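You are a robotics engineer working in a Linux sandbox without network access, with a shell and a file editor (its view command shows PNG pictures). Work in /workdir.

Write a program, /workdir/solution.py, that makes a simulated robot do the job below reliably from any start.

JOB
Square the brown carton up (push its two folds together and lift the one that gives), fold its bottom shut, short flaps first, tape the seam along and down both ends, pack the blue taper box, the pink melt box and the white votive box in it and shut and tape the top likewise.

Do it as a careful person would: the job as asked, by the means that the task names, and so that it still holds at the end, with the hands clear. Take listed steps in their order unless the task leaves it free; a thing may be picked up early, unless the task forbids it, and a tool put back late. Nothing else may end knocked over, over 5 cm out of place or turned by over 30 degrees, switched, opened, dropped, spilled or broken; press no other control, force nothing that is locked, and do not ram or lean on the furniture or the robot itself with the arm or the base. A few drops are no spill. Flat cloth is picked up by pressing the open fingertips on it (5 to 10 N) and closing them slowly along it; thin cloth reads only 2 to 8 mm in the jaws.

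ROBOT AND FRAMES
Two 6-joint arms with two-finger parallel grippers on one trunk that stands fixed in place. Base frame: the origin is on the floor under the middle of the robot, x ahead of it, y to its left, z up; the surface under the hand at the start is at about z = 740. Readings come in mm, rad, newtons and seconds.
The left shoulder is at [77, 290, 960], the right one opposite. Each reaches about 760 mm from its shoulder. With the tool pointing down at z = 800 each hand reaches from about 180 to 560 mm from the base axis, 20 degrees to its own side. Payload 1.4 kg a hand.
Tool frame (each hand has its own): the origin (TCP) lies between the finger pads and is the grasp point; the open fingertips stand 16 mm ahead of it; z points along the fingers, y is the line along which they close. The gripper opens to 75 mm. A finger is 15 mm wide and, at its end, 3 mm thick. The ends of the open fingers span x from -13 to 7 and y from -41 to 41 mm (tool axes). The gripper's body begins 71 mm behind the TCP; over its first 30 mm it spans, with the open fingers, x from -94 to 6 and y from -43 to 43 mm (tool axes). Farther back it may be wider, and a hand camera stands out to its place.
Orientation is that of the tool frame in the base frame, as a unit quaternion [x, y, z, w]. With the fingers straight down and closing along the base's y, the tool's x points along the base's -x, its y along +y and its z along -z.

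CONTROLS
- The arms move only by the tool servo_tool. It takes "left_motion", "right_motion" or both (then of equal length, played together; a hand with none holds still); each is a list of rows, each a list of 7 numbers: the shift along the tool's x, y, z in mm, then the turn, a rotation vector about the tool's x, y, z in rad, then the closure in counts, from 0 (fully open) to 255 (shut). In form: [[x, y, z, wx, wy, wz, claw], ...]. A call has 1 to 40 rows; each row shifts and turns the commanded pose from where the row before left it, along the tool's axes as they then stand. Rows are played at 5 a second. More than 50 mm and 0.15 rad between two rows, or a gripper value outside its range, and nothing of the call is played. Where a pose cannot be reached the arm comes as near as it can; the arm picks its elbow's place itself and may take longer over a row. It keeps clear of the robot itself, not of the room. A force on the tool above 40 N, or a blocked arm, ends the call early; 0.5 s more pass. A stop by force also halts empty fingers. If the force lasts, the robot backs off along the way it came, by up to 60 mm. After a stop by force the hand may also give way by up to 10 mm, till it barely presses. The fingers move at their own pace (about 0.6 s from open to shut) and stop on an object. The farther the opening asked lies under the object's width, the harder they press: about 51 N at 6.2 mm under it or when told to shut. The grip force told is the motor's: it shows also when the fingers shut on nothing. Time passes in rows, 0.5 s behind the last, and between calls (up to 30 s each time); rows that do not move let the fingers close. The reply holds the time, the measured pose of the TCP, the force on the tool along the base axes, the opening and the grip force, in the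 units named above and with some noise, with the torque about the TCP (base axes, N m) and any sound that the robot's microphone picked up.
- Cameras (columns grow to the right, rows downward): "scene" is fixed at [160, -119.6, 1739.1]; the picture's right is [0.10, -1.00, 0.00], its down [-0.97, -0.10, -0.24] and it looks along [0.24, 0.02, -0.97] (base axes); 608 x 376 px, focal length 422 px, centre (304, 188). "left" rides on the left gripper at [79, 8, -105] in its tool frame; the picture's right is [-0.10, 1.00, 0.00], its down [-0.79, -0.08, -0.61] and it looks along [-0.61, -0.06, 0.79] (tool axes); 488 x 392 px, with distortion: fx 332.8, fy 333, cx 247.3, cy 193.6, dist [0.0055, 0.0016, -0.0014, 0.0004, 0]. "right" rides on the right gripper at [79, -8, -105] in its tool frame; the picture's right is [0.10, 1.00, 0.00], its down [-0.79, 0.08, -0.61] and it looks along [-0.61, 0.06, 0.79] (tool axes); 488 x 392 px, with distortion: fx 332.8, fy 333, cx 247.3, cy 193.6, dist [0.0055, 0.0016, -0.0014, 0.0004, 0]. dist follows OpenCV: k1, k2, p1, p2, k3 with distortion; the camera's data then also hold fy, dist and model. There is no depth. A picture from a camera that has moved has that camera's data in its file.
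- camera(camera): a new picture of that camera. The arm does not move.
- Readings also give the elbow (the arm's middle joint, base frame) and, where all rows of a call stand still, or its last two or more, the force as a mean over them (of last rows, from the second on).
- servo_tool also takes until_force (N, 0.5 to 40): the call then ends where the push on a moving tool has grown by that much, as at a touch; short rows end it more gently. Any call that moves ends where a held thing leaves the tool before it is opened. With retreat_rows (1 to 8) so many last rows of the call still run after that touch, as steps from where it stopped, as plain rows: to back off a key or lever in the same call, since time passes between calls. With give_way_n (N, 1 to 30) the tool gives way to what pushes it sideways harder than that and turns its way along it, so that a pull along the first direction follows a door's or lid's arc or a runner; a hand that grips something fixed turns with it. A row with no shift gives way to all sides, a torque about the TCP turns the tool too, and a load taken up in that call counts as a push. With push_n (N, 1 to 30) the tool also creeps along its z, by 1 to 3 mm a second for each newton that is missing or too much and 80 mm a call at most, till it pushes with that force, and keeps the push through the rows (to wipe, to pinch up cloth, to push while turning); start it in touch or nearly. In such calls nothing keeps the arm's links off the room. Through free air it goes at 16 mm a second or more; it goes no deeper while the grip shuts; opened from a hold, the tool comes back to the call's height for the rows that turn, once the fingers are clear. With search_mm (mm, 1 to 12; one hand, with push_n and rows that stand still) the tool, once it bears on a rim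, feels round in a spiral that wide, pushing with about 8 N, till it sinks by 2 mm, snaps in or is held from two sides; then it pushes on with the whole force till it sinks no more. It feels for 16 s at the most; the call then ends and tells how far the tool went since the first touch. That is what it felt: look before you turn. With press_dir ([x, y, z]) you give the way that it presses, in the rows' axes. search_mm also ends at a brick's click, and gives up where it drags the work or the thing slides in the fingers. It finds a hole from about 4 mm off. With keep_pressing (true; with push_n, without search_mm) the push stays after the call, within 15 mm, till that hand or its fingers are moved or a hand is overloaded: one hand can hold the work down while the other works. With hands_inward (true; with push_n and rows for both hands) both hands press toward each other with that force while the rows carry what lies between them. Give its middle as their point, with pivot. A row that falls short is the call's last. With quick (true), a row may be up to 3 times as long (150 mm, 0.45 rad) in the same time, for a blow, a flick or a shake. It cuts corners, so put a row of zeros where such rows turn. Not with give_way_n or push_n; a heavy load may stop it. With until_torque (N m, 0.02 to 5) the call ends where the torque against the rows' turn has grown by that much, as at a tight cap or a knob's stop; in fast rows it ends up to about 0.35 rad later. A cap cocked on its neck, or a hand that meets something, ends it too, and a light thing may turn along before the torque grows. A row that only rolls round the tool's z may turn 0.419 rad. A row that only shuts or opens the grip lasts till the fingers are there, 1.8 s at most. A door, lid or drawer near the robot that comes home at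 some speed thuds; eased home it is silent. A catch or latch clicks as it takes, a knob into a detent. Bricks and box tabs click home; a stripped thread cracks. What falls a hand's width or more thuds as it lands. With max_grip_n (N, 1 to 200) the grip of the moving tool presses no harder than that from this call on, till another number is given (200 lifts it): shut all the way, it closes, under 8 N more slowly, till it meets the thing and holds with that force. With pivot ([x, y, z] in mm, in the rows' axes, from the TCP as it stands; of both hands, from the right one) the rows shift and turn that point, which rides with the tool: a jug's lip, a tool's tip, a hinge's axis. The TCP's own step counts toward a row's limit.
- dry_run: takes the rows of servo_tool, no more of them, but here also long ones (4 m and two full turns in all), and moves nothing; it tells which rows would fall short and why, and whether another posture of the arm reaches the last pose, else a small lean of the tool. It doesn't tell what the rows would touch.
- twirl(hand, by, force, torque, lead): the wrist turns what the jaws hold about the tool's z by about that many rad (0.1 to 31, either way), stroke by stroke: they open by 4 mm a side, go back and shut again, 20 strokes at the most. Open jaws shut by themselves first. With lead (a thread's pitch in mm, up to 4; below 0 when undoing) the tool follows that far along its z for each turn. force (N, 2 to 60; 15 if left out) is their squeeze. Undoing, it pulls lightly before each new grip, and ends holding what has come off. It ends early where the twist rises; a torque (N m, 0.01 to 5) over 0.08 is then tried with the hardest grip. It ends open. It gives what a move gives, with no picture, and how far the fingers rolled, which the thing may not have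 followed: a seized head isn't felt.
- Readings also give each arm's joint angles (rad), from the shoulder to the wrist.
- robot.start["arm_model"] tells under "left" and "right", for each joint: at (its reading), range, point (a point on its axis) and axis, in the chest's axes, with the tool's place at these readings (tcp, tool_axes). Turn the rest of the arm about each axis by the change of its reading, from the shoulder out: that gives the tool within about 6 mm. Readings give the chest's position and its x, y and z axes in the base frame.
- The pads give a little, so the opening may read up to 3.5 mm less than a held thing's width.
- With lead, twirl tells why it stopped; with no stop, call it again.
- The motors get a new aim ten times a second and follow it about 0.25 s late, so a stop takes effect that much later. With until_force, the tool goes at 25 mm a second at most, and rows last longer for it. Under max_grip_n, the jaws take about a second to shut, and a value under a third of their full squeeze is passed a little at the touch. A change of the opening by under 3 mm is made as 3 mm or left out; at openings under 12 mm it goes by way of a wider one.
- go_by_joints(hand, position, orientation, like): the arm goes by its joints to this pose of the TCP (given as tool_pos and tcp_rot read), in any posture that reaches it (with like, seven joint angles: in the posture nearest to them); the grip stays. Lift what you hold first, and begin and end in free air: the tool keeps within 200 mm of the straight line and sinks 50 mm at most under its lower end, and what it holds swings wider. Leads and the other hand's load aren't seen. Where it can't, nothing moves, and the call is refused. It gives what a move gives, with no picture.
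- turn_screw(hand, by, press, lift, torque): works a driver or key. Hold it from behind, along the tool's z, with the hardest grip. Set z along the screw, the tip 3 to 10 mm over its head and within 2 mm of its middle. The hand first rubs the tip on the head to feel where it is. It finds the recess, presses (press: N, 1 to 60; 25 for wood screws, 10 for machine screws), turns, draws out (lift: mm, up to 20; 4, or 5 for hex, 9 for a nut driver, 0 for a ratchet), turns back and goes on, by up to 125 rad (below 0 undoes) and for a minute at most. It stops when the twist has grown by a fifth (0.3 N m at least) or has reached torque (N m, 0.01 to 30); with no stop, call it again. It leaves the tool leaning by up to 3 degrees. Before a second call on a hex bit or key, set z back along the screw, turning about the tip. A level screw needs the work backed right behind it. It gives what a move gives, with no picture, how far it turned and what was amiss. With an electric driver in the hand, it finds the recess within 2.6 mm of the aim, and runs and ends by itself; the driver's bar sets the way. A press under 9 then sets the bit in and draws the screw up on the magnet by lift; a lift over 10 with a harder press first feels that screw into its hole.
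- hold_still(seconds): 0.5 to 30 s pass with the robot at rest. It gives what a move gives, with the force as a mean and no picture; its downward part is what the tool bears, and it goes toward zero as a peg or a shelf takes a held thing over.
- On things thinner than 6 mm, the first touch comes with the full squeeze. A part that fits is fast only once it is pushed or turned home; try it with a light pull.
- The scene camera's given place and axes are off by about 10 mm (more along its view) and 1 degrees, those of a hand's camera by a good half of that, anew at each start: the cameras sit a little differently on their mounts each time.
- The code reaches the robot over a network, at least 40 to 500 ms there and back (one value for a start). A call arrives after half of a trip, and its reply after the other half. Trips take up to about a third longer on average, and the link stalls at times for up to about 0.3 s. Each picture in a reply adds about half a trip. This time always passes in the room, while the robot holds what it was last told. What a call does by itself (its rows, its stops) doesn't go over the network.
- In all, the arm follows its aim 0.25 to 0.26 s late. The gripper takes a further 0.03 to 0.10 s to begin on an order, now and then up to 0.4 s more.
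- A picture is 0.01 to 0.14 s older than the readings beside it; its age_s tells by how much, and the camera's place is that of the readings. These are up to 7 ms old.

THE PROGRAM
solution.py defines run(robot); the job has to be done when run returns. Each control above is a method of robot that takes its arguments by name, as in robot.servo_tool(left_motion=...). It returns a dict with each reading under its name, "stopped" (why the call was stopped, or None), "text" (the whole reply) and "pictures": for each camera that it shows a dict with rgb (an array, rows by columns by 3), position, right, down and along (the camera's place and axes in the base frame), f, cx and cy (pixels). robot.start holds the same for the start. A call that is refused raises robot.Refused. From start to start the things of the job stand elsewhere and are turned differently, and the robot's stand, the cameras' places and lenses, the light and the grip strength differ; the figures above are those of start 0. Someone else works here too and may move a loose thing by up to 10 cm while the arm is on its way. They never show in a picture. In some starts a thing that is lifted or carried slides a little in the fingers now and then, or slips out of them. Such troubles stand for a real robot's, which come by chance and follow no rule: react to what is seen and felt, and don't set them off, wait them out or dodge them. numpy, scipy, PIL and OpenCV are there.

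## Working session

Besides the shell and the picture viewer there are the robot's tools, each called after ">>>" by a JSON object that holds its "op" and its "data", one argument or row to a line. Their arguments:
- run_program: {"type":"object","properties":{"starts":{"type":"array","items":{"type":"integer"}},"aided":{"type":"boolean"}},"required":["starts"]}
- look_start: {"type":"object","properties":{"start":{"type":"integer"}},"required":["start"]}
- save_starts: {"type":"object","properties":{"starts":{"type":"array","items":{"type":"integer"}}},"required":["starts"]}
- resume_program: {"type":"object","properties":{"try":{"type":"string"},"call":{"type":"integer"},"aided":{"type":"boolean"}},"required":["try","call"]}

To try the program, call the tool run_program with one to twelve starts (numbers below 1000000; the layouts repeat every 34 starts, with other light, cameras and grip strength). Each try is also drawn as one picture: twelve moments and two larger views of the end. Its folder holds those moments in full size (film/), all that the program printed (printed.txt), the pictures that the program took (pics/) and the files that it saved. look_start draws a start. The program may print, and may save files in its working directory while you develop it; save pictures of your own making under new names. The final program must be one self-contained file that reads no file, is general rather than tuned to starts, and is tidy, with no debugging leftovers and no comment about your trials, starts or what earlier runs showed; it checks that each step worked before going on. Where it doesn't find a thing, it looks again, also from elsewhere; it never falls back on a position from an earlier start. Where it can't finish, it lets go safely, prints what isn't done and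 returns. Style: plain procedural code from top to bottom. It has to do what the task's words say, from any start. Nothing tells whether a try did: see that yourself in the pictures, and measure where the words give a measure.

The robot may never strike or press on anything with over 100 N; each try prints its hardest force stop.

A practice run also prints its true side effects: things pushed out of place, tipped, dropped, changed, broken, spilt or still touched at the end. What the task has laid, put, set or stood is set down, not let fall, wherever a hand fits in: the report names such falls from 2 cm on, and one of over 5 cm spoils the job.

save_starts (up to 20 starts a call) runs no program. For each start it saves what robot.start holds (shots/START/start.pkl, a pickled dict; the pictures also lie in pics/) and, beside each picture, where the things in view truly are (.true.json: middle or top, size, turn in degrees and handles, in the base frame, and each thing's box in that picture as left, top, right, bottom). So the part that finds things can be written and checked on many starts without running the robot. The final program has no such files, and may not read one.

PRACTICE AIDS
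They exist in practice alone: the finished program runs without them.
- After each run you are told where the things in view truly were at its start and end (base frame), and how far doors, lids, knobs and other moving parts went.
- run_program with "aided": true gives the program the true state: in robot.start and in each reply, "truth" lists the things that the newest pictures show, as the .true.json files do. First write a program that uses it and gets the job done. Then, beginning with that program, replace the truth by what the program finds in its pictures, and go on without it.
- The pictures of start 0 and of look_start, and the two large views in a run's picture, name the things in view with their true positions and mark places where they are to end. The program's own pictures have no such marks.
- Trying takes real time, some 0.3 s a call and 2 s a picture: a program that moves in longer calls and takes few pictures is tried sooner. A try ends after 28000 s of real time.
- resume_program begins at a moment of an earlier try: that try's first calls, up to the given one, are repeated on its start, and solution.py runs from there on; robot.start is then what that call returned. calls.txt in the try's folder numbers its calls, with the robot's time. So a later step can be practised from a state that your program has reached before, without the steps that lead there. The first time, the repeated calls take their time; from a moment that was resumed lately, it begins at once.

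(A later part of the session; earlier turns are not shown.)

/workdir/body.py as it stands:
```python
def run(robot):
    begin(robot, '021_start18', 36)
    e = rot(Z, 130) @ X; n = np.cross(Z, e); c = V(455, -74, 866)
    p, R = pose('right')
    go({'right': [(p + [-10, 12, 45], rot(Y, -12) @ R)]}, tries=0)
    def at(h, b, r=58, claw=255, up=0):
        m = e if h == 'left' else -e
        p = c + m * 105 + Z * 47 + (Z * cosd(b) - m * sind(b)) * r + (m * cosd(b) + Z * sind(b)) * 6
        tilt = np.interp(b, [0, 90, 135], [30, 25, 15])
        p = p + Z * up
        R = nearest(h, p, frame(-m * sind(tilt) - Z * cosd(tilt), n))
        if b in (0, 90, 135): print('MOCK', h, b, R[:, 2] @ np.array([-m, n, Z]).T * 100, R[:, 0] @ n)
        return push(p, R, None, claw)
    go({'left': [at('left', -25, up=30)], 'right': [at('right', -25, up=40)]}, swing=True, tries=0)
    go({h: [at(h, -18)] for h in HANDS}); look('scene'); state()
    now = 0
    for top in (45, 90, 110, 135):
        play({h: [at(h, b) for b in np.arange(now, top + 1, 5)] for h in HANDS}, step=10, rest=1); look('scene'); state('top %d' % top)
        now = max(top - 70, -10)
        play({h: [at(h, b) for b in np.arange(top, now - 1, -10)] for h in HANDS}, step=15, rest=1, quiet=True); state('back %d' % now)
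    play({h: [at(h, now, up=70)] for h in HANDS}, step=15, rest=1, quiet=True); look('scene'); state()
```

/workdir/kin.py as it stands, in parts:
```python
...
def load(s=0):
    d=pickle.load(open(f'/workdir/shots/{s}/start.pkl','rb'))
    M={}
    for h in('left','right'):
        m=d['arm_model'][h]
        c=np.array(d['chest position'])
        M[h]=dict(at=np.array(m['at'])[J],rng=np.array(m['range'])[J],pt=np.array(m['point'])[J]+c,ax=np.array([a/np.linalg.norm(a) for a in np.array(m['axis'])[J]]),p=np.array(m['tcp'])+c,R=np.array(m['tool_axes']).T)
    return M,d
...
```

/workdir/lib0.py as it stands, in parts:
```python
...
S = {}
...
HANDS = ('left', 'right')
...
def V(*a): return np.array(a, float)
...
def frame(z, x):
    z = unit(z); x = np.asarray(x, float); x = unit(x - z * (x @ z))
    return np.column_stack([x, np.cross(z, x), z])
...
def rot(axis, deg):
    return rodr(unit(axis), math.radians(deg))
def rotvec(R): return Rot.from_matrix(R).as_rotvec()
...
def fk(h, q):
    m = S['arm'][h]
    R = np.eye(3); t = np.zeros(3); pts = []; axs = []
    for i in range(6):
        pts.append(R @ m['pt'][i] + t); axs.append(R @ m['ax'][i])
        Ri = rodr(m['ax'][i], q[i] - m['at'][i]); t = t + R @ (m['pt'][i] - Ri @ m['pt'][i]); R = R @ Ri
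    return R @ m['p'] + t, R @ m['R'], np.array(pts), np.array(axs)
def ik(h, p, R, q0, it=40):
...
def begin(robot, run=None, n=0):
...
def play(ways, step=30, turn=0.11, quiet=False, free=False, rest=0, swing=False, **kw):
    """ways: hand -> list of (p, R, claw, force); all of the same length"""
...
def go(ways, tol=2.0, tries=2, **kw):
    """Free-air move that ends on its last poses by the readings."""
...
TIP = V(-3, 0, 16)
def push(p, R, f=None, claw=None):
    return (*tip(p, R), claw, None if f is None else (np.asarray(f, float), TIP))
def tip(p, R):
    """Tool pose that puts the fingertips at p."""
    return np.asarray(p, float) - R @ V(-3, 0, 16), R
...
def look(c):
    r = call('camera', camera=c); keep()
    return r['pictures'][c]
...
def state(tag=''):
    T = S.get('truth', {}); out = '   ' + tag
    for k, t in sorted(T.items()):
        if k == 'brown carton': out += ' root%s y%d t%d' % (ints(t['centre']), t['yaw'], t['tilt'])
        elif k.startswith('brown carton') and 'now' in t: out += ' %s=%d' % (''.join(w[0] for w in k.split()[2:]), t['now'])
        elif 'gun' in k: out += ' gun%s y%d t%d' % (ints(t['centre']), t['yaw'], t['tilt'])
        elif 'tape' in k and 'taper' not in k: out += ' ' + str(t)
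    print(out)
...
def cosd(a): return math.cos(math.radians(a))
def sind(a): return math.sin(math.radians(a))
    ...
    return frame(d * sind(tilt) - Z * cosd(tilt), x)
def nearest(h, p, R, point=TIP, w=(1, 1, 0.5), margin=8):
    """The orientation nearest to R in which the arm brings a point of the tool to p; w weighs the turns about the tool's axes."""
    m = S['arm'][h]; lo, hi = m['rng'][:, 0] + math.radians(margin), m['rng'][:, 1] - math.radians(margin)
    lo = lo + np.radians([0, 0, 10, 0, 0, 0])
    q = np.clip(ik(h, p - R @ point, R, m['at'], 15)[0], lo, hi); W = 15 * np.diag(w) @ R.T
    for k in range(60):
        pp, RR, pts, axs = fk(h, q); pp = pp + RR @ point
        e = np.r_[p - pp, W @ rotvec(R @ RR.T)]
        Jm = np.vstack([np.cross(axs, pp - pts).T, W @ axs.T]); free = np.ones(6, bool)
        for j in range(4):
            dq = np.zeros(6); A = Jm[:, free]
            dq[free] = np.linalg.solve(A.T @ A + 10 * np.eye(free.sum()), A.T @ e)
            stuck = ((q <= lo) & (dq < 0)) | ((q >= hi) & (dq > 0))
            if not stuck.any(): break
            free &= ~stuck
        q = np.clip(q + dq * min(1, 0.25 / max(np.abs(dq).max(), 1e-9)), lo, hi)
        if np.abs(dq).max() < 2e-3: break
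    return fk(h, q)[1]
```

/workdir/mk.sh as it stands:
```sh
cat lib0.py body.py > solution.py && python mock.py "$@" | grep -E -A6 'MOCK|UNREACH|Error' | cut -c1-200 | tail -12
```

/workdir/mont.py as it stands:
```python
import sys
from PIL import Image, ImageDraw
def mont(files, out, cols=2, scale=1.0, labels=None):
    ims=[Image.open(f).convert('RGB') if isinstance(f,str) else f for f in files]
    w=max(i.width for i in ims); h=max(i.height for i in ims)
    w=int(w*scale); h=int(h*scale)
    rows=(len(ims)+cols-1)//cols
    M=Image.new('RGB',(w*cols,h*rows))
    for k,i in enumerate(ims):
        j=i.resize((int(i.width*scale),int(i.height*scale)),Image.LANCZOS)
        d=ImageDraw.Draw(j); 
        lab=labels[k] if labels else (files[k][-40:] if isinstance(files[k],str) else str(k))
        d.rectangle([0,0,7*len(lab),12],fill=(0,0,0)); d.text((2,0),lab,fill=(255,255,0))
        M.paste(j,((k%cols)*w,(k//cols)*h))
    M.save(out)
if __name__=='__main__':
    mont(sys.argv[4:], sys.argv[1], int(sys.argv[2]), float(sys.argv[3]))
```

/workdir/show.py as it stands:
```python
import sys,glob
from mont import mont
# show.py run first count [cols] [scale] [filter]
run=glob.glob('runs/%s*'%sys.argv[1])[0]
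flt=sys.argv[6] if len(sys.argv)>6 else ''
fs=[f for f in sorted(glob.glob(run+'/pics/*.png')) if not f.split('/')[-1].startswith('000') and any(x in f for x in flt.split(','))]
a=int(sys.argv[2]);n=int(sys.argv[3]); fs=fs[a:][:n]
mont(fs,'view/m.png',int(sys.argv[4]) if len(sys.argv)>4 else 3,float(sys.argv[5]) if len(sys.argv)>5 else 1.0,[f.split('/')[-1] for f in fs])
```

```bash
cd /workdir && cat > t3.py <<'E'
exec(open('lib0.py').read())
import kin
S['arm']=kin.load(18)[0]
e = rot(Z, 130) @ X; n = np.cross(Z, e); m=-e
for p in ([491,-133,870],[491,-133,900],[540,-150,870]):
    p=V(*p); R0=frame(-m*sind(15)-Z*cosd(15),n)
    R=nearest('right',p,R0); q,er=ik('right',*tip(p,R),S['arm']['right']['at'],80); print(R[:,2]*100,np.degrees(q),er, np.degrees(rotvec(R@R0.T)))
    q,er=ik('right',*tip(p,R0),S['arm']['right']['at'],15); print('  plain',np.degrees(q),er)
E
python t3.py
```

```text
[ -5.1   23.68 -97.02] [ 17.63  57.23  41.36  80.04  76.05 -22.37] 0.003088321653287773 [ 2.2  -6.66 -0.69]
  plain [ 17.71  76.84   3.79  86.85  76.14 -22.93] 35.005406282617294
[ -0.09  25.49 -96.7 ] [ 17.55  52.55  42.93  80.01  75.92 -21.99] 0.0644619029384624 [ 3.25 -9.51 -1.13]
  plain [ 17.71  73.43   3.15  86.85  76.13 -22.88] 61.539355463430844
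[ 13.43  27.76 -95.12] [12.08 56.62 42.97 69.14 75.91  2.9 ] 0.01971839800353723 [  4.1   -9.86 -30.72]
  plain [ 14.53  77.98   3.15  86.85  76.32 -25.55] 55.955636171060675
```

```bash
cd /workdir && python - <<'E'
s=open('lib0.py').read()
s=s[:s.index('def nearest(')]
s+='''from scipy.optimize import least_squares
def nearest(h, p, R, point=TIP, w=(1, 1, 0.5), margin=8):
    """The orientation nearest to R in which the arm brings a point of the tool to p; w weighs the turns about the tool's axes."""
    m = S['arm'][h]; lo, hi = m['rng'][:, 0] + np.radians(margin + V(0, 0, 10, 0, 0, 0)), m['rng'][:, 1] - math.radians(margin)
    W = 40 * np.diag(w) @ R.T
    def miss(q):
        pp, RR = fk(h, q)[:2]
        return np.r_[pp + RR @ point - p, W @ rotvec(RR @ R.T)]
    def slope(q):
        pp, RR, pts, axs = fk(h, q)
        return np.vstack([np.cross(axs, pp + RR @ point - pts).T, W @ axs.T])
    q = m['at'].copy(); q[5] = 0; d = p - m['pt'][0]; now = fk(h, q)
    q[0] += math.atan2(d[1], d[0]) - math.atan2(*(now[0] - m['pt'][0])[1::-1])
    fit = least_squares(miss, np.clip(q, lo, hi), slope, bounds=(lo, hi), xtol=1e-3, ftol=1e-4, max_nfev=60)
    return fk(h, fit.x)[1]
'''
open('lib0.py','w').write(s)
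E
time python t3.py; sh mk.sh 021 36 | grep MOCK
```

```text
[ -5.38  23.79 -96.98] [ 17.63  57.45  40.97  80.35  75.93 -22.91] 0.0035511624748134764 [ 2.32 -6.61 -0.17]
  plain [ 17.71  76.84   3.79  86.85  76.14 -22.93] 35.005406282617294
[ -0.31  25.41 -96.72] [ 17.55  52.81  42.47  80.36  75.92 -22.05] 0.06947727169908421 [ 3.21 -9.4  -1.07]
  plain [ 17.71  73.43   3.15  86.85  76.13 -22.88] 61.539355463430844
[  6.56  26.45 -96.21] [ 14.37  64.68  26.46  81.2   76.11 -25.87] 0.016556229797807097 [  3.89 -13.59  -0.52]
  plain [ 14.53  77.98   3.15  86.85  76.32 -25.55] 55.955636171060675
MOCK left 90 [ 42.3  -0.  -90.6] 0.999986894893003
MOCK left 135 [ 25.9  -0.  -96.6] 0.999986894894912
MOCK right 90 [ 33.5 -24.5 -91. ] 0.96946407895683
MOCK right 135 [ 21.2 -13.5 -96.8] 0.9905391109459599
MOCK left 135 [ 25.9  -0.  -96.6] 0.999986894894912
MOCK right 135 [ 21.2 -13.5 -96.8] 0.9905391109459599
MOCK OK, time 37
real	0m1.036s
user	0m0.947s
sys	0m0.075s
```

```bash
cd /workdir && sed -i "/print('MOCK'/d" body.py && sh mk.sh 021 36
```

```text
MOCK OK, time 37
```

>>> {"op": "resume_program", "data": {
  "try": "runs/021_start18",
  "call": 36,
  "aided": true
}}

```text
start 18: the program ran to its end; ended at 141 s after 20 calls; force stops 0; side effects: carton back bottom is still touched; picture: runs/022_start18/film.png
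truly, at the start (base frame, mm): brown carton middle [428.0, -55.0, 742.0], turned -90.0 degrees; blue taper box middle [398.0, 200.0, 753.0], turned 2.0 degrees; brown carton inside top [383.0, -55.0, 818.0], turned -90.0 degrees; pink melt box middle [396.0, 118.0, 757.0], turned 5.0 degrees; white votive box middle [628.0, 174.0, 760.0], turned -110.0 degrees; purple wax rosette middle [398.0, 336.0, 766.0], turned 132.0 degrees; teal wax rosette middle [458.0, 336.0, 766.0], turned -154.0 degrees; brown carton front bottom flap middle [339.0, -55.0, 742.0], turned to 0.0 degrees (shut 90.0, open 0.0); brown carton left bottom flap middle [343.0, -25.0, 748.0], turned to 0.0 degrees (shut 90.0, open 0.0); pink wax bloom middle [398.0, 394.0, 766.0], turned 95.0 degrees; brown carton back bottom flap middle [339.0, -205.0, 751.0], turned to 0.0 degrees (shut 90.0, open 0.0); plant board middle [458.0, 365.0, 750.0], turned -90.0 degrees; tall wax cactus middle [518.0, 365.0, 782.0], turned -117.0 degrees; brown carton left wall middle [428.0, -25.0, 748.0], turned to 2.0 degrees (shut 90.0, open 0.0); brown carton back wall middle [428.0, -205.0, 751.0], turned to 178.0 degrees (shut 90.0, open 0.0); brown carton left top flap middle [513.0, -25.0, 748.0], turned to 0.0 degrees (shut 90.0, open 0.0)
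truly, at the end (base frame, mm): brown carton middle [468.0, 63.0, 895.0], turned -147.0 degrees; blue taper box middle [398.0, 200.0, 753.0], turned 2.0 degrees; brown carton inside top [513.0, -7.0, 925.0], turned -147.0 degrees; pink melt box middle [393.0, 131.0, 757.0], turned 7.0 degrees; white votive box middle [633.0, 182.0, 760.0], turned -110.0 degrees; brown carton back bottom flap middle [481.0, -109.0, 956.0], turned to -13.0 degrees (shut 90.0, open 0.0); brown carton right bottom flap middle [387.0, -84.0, 966.0], turned to 1.5 degrees (shut 90.0, open 0.0); brown carton front bottom flap middle [476.0, 48.0, 982.0], turned to 1.3 degrees (shut 90.0, open 0.0); brown carton back wall middle [469.0, -89.0, 871.0], turned to 123.4 degrees (shut 90.0, open 0.0); brown carton right wall middle [379.0, -71.0, 882.0], turned to 56.6 degrees (shut 90.0, open 0.0); brown carton left bottom flap middle [566.0, 32.0, 968.0], turned to -0.5 degrees (shut 90.0, open 0.0); brown carton left wall middle [558.0, 45.0, 884.0], turned to 56.6 degrees (shut 90.0, open 0.0); brown carton back top flap middle [466.0, -82.0, 783.0], turned to -12.7 degrees (shut 90.0, open 0.0); brown carton right top flap middle [371.0, -58.0, 799.0], turned to -0.6 degrees (shut 90.0, open 0.0); brown carton front top flap middle [460.0, 76.0, 807.0], turned to 0.7 degrees (shut 90.0, open 0.0); brown carton left top flap middle [550.0, 58.0, 801.0], turned to 0.8 degrees (shut 90.0, open 0.0)
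truly, parts that move: brown carton front bottom flap turns from 90 (shut) to 0 (open) degrees: 0 at the start, -1.1 to 3.5 on the way, 1.3 at the end; brown carton left bottom flap turns from 90 (shut) to 0 (open) degrees: 0 at the start, -0.5 to 1.2 on the way, -0.5 at the end; brown carton back bottom flap turns from 90 (shut) to 0 (open) degrees: 0 at the start, -23.1 to 1.5 on the way, -13 at the end; brown carton left wall turns from 90 (shut) to 0 (open) degrees: 2 at the start, 2 to 135 on the way, 56.6 at the end; brown carton back wall turns from 90 (shut) to 0 (open) degrees: 178 at the start, 45 to 178 on the way, 123.4 at the end; brown carton left top flap turns from 90 (shut) to 0 (open) degrees: 0 at the start, -2.1 to 0.8 on the way, 0.8 at the end; brown carton right wall turns from 90 (shut) to 0 (open) degrees: 135 at the start, 22.9 to 135 on the way, 56.6 at the end; brown carton right bottom flap turns from 90 (shut) to 0 (open) degrees: -0 at the start, -0 to 1.8 on the way, 1.5 at the end
    root(444,-14,905) y-143 t106 bbf=-6 btf=0 bw=102 fbf=1 ftf=1 lbf=1 ltf=0 lw=77 rbf=0 rtf=0 rw=77
#43 L (404,-18,972) e(-4,13,-3) r(3,1,1) F(-5,7,-2) w0 R (496,-135,971) e(7,-14,24) r(0,-4,-1) F(1,-6,17) w2 
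   top 45 root(438,20,877) y-142 t94 bbf=-16 btf=-3 bw=110 fbf=3 ftf=1 lbf=1 ltf=0 lw=69 rbf=0 rtf=0 rw=69
   back -10 root(456,1,897) y-144 t103 bbf=-9 btf=-1 bw=110 fbf=1 ftf=1 lbf=1 ltf=0 lw=69 rbf=0 rtf=0 rw=69
#46 L (418,-35,934) e(-4,9,2) r(2,0,0) F(-2,3,2) w0 R (483,-118,933) e(-4,-14,49) r(4,-3,-2) F(3,-8,28) w2 
   top 90 root(512,42,866) y-144 t93 bbf=-22 btf=-23 bw=145 fbf=1 ftf=-2 lbf=0 ltf=0 lw=34 rbf=1 rtf=0 rw=34
   back 20 root(449,35,884) y-147 t98 bbf=-17 btf=-17 bw=113 fbf=0 ftf=-1 lbf=0 ltf=0 lw=66 rbf=1 rtf=0 rw=66
#49 L (418,-35,914) e(1,3,6) r(0,0,0) F(-6,5,0) w0 R (484,-118,913) e(-8,-6,63) r(6,-2,-4) F(-4,-9,29) w2 
   top 110 root(528,44,866) y-146 t93 bbf=-23 btf=-23 bw=151 fbf=2 ftf=-4 lbf=0 ltf=-2 lw=28 rbf=1 rtf=0 rw=28
   back 40 root(492,50,878) y-146 t97 bbf=-17 btf=-21 bw=134 fbf=1 ftf=0 lbf=0 ltf=-1 lw=45 rbf=1 rtf=1 rw=45
#52 L (412,-27,892) e(9,-5,25) r(-3,-3,0) F(2,0,4) w0 R (492,-126,891) e(-21,10,95) r(14,-1,-5) F(-2,-1,5) w2 stops so far: 1 | stopped in row 20 (right hand): the arm was blocked; the commanded pose is now the measured one
   top 135 root(535,47,866) y-146 t94 bbf=-21 btf=-24 bw=157 fbf=1 ftf=-1 lbf=0 ltf=0 lw=22 rbf=1 rtf=0 rw=22
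#54 L (413,-28,957) e(-2,2,-10) r(1,1,0) F(5,-3,1) w0 R (488,-125,956) e(-7,6,28) r(3,0,-1) F(-6,-1,7) w2 stops so far: 1
   back 65 root(519,60,869) y-145 t95 bbf=-21 btf=-24 bw=148 fbf=1 ftf=0 lbf=0 ltf=0 lw=31 rbf=1 rtf=0 rw=31
#55 L (413,-28,1027) e(0,-1,-2) r(0,0,0) F(-6,3,-3) w0 R (486,-126,1025) e(-2,-1,-26) r(-2,4,0) F(2,1,-3) w2 stops so far: 1
    root(491,61,893) y-147 t100 bbf=-13 btf=-12 bw=132 fbf=1 ftf=0 lbf=0 ltf=0 lw=47 rbf=1 rtf=0 rw=47
```

```bash
cd /workdir && python - <<'E'
s=open('/workdir/body.py').read()
s=s.replace("""    go({'right': [(p + [-10, 12, 45], rot(Y, -12) @ R)]}, tries=0)
""","""    go({'right': [(p + Z * 30, nearest('right', p + Z * 30, R, 0 * TIP)), (p + Z * 75, nearest('right', p + Z * 75, R, 0 * TIP)), (p + [40, -110, 75], nearest('right', p + [40, -110, 75], R, 0 * TIP))]}, tries=0)
    look('scene'); state()
""")
open('/workdir/body.py','w').write(s)
E
sh mk.sh 021 36
```

```text
MOCK OK, time 38
```

>>> {"op": "resume_program", "data": {
  "try": "runs/021_start18",
  "call": 36,
  "aided": true
}}

```text
start 18: the program ran to its end; ended at 141 s after 21 calls; force stops 0; side effects: none; picture: runs/023_start18/film.png
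truly, at the start (base frame, mm): brown carton middle [428.0, -55.0, 742.0], turned -90.0 degrees; blue taper box middle [398.0, 200.0, 753.0], turned 2.0 degrees; brown carton inside top [383.0, -55.0, 818.0], turned -90.0 degrees; pink melt box middle [396.0, 118.0, 757.0], turned 5.0 degrees; white votive box middle [628.0, 174.0, 760.0], turned -110.0 degrees; purple wax rosette middle [398.0, 336.0, 766.0], turned 132.0 degrees; teal wax rosette middle [458.0, 336.0, 766.0], turned -154.0 degrees; brown carton front bottom flap middle [339.0, -55.0, 742.0], turned to 0.0 degrees (shut 90.0, open 0.0); brown carton left bottom flap middle [343.0, -25.0, 748.0], turned to 0.0 degrees (shut 90.0, open 0.0); pink wax bloom middle [398.0, 394.0, 766.0], turned 95.0 degrees; brown carton back bottom flap middle [339.0, -205.0, 751.0], turned to 0.0 degrees (shut 90.0, open 0.0); plant board middle [458.0, 365.0, 750.0], turned -90.0 degrees; tall wax cactus middle [518.0, 365.0, 782.0], turned -117.0 degrees; brown carton left wall middle [428.0, -25.0, 748.0], turned to 2.0 degrees (shut 90.0, open 0.0); brown carton back wall middle [428.0, -205.0, 751.0], turned to 178.0 degrees (shut 90.0, open 0.0); brown carton left top flap middle [513.0, -25.0, 748.0], turned to 0.0 degrees (shut 90.0, open 0.0)
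truly, at the end (base frame, mm): brown carton middle [485.0, 10.0, 866.0], turned 137.0 degrees; blue taper box middle [398.0, 200.0, 753.0], turned 2.0 degrees; brown carton inside top [432.0, -46.0, 911.0], turned 137.0 degrees; pink melt box middle [393.0, 131.0, 757.0], turned 7.0 degrees; white votive box middle [628.0, 174.0, 760.0], turned -110.0 degrees; brown carton left bottom flap middle [502.0, -111.0, 951.0], turned to 1.5 degrees (shut 90.0, open 0.0); brown carton front bottom flap middle [485.0, 11.0, 955.0], turned to -1.2 degrees (shut 90.0, open 0.0); brown carton right bottom flap middle [363.0, 16.0, 943.0], turned to 39.9 degrees (shut 90.0, open 0.0); brown carton back bottom flap middle [360.0, -93.0, 954.0], turned to -12.9 degrees (shut 90.0, open 0.0); brown carton left wall middle [503.0, -112.0, 866.0], turned to 82.4 degrees (shut 90.0, open 0.0); brown carton back wall middle [366.0, -87.0, 866.0], turned to 97.6 degrees (shut 90.0, open 0.0); brown carton right wall middle [347.0, 35.0, 866.0], turned to 82.4 degrees (shut 90.0, open 0.0); brown carton left top flap middle [503.0, -112.0, 782.0], turned to 0.0 degrees (shut 90.0, open 0.0); brown carton back top flap middle [366.0, -87.0, 778.0], turned to 1.4 degrees (shut 90.0, open 0.0); brown carton right top flap middle [348.0, 35.0, 782.0], turned to -0.0 degrees (shut 90.0, open 0.0); brown carton front top flap middle [485.0, 10.0, 778.0], turned to -0.6 degrees (shut 90.0, open 0.0)
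truly, parts that move: brown carton front bottom flap turns from 90 (shut) to 0 (open) degrees: 0 at the start, -1.2 to 1.1 on the way, -1.2 at the end; brown carton left bottom flap turns from 90 (shut) to 0 (open) degrees: 0 at the start, 0 to 11.7 on the way, 1.5 at the end; brown carton back bottom flap turns from 90 (shut) to 0 (open) degrees: 0 at the start, -28.8 to 0 on the way, -12.9 at the end; brown carton left wall turns from 90 (shut) to 0 (open) degrees: 2 at the start, 2 to 83.3 on the way, 82.4 at the end; brown carton back wall turns from 90 (shut) to 0 (open) degrees: 178 at the start, 96.7 to 178 on the way, 97.6 at the end; brown carton left top flap turns from 90 (shut) to 0 (open) degrees: 0 at the start, 0 to 0 on the way, 0 at the end; brown carton right bottom flap turns from 90 (shut) to 0 (open) degrees: -0 at the start, -0 to 71.4 on the way, 39.9 at the end; brown carton back top flap turns from 90 (shut) to 0 (open) degrees: 0 at the start, 0 to 1.7 on the way, 1.4 at the end
    root(520,-31,866) y130 t90 bbf=-5 bw=96 fbf=1 lbf=1 ltf=0 lw=83 rbf=0
    root(520,-31,866) y130 t90 bbf=-5 btf=0 bw=96 fbf=1 ftf=1 lbf=1 ltf=0 lw=83 rbf=0 rtf=0 rw=83
#44 L (404,-18,972) e(-8,10,6) r(1,1,0) F(-6,7,0) w0 R (496,-135,971) e(21,-22,-7) r(-3,-4,-2) F(6,-4,3) w0 
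   top 45 root(522,-30,866) y132 t90 bbf=-5 btf=0 bw=97 fbf=0 ftf=1 lbf=11 ltf=0 lw=82 rbf=29 rtf=0
   back -10 root(524,-26,866) y135 t90 bbf=-5 btf=0 bw=101 fbf=0 ftf=1 lbf=1 ltf=0 lw=78 rbf=12 rtf=0
#47 L (418,-35,934) e(-12,11,28) r(0,1,-1) F(-6,9,11) w0 R (483,-118,933) e(29,-32,5) r(-4,-7,-2) F(-4,-8,1) w0 
   top 90 root(527,-23,866) y138 t90 bbf=-22 btf=0 bw=107 fbf=0 ftf=1 lbf=5 ltf=0 lw=72 rbf=56 rtf=0
   back 20 root(513,-8,866) y141 t90 bbf=-9 btf=1 bw=102 fbf=0 ftf=1 lbf=1 ltf=0 lw=77 rbf=31 rtf=0
#50 L (418,-35,914) e(-9,10,43) r(-2,0,-1) F(-9,10,12) w0 R (484,-118,913) e(26,-23,15) r(-2,-7,-2) F(-2,-7,5) w0 
   top 110 root(514,-9,866) y140 t90 bbf=-28 btf=1 bw=104 fbf=0 ftf=0 lbf=5 ltf=0 lw=75 rbf=66 rtf=0
   back 40 root(505,-4,867) y140 t90 bbf=-12 btf=1 bw=103 fbf=0 ftf=0 lbf=1 ltf=0 lw=77 rbf=50 rtf=0
#53 L (412,-27,892) e(1,1,60) r(-4,-3,0) F(-7,8,17) w0 R (492,-126,891) e(19,-13,30) r(0,-6,-1) F(-4,-5,8) w0 
   top 135 root(506,-4,866) y140 t90 bbf=-27 btf=0 bw=100 fbf=0 ftf=0 lbf=8 ltf=0 lw=79 rbf=71 rtf=0
   back 65 root(495,2,867) y139 t90 bbf=-15 btf=1 bw=97 fbf=-1 ftf=0 lbf=1 ltf=0 lw=82 rbf=70 rtf=0
    root(485,10,866) y137 t90 bbf=-12 btf=1 bw=97 fbf=-1 ftf=0 lbf=1 ltf=0 lw=82 rbf=39 rtf=0 rw=82
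```

```bash
cd /workdir && python show.py 023 1 6 2 1.25 scene
```

```text
(no output)
```

View /workdir/view/m.png

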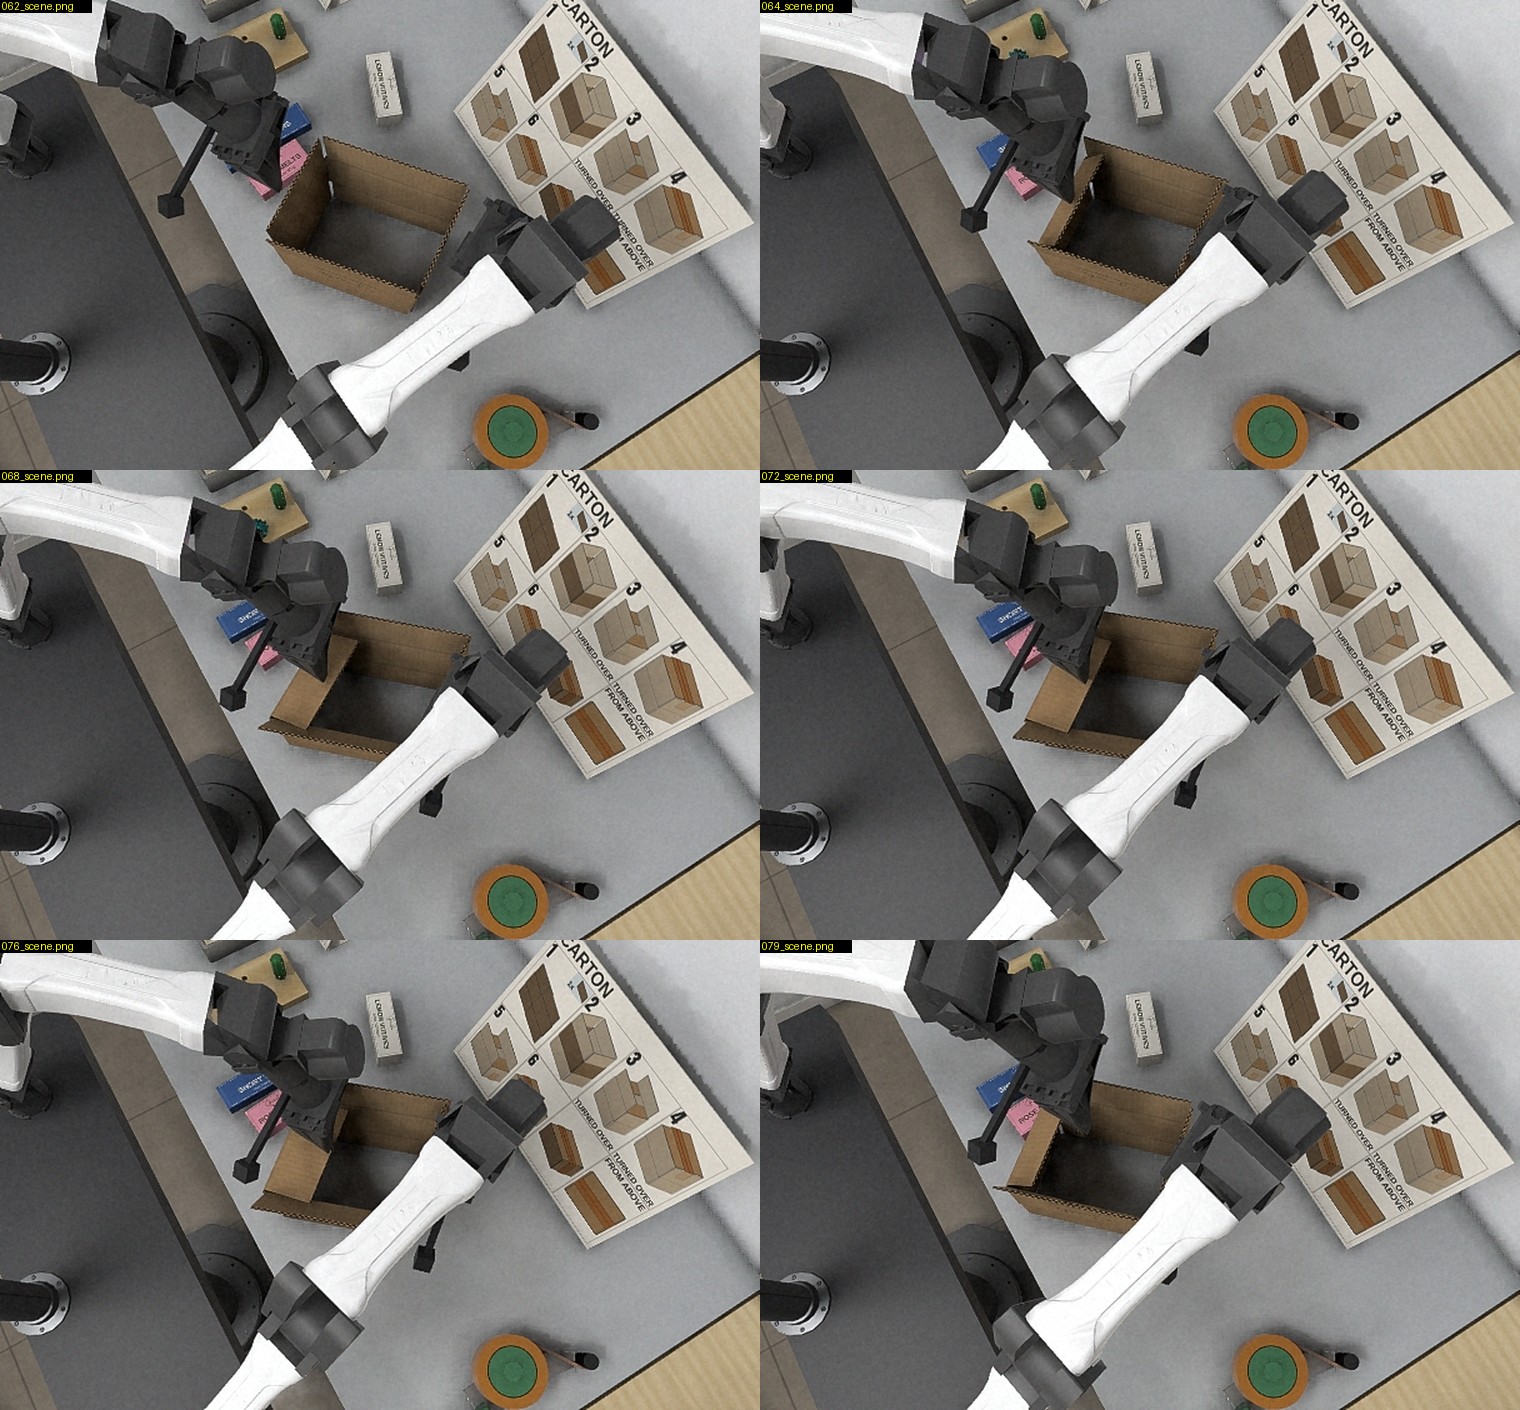

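```bash
cd /workdir
cat runs/023_start18/calls.txt | sed -n 55,64p | cut -c1-100
cat > body.py <<'E'
def run(robot):
    begin(robot, '023_start18', 38)
    e = rot(Z, 130) @ X; n = np.cross(Z, e); c = V(455, -74, 866)
    def at(h, b, r=62, claw=20, up=0):
        m = e if h == 'left' else -e
        p = c + m * 105 + Z * (47 + up) + (Z * cosd(b) - m * sind(b)) * r + (m * cosd(b) + Z * sind(b)) * 9
        tilt = np.interp(b, [0, 90, 135], [35, 35, 28])
        R = nearest(h, p, frame(-m * sind(tilt) - Z * cosd(tilt), m), w=(1, 0.5, 1), margin=5)
        return push(p, R, None, claw)
    go({'left': [at('left', -30, up=30)], 'right': [at('right', -30, up=40)]}, swing=True, tries=0)
    go({h: [at(h, -18)] for h in HANDS}); look('scene'); state()
    for b in (0, 10, 20, 30, 42, 54, 66, 78, 90, 102, 114, 126, 135, 140):
        r = play({h: [at(h, b)] for h in HANDS}, step=8, rest=1, free=True)
        if b in (42, 90, 135): look('scene')
        state(str(b))
        if max(np.linalg.norm(r[h + '_ft_force']) for h in HANDS) > 24: break
    for b in (110, 90, 70):
        play({h: [at(h, b)] for h in HANDS}, step=15, rest=1, free=True); state(str(b))
    go({h: [at(h, 50, up=60)] for h in HANDS}, tries=0); look('scene'); state()
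E
sh mk.sh 023 38
```

```text
55 138.2 s servo_tool
56 140.3 s servo_tool
57 140.6 s camera
MOCK OK, time 34
```

```bash
cd /workdir; ls; wc -l lib0.py body.py mock.py
```

```text
an1.py
body.py
cam.py
kin.py
lay.py
lg.py
lib0.py
mk.sh
mock.py
mont.py
pics
runs
shots
show.py
solution.py
start0
t1.py
t2.py
t3.py
view
  262 lib0.py
   19 body.py
   43 mock.py
  324 total
```

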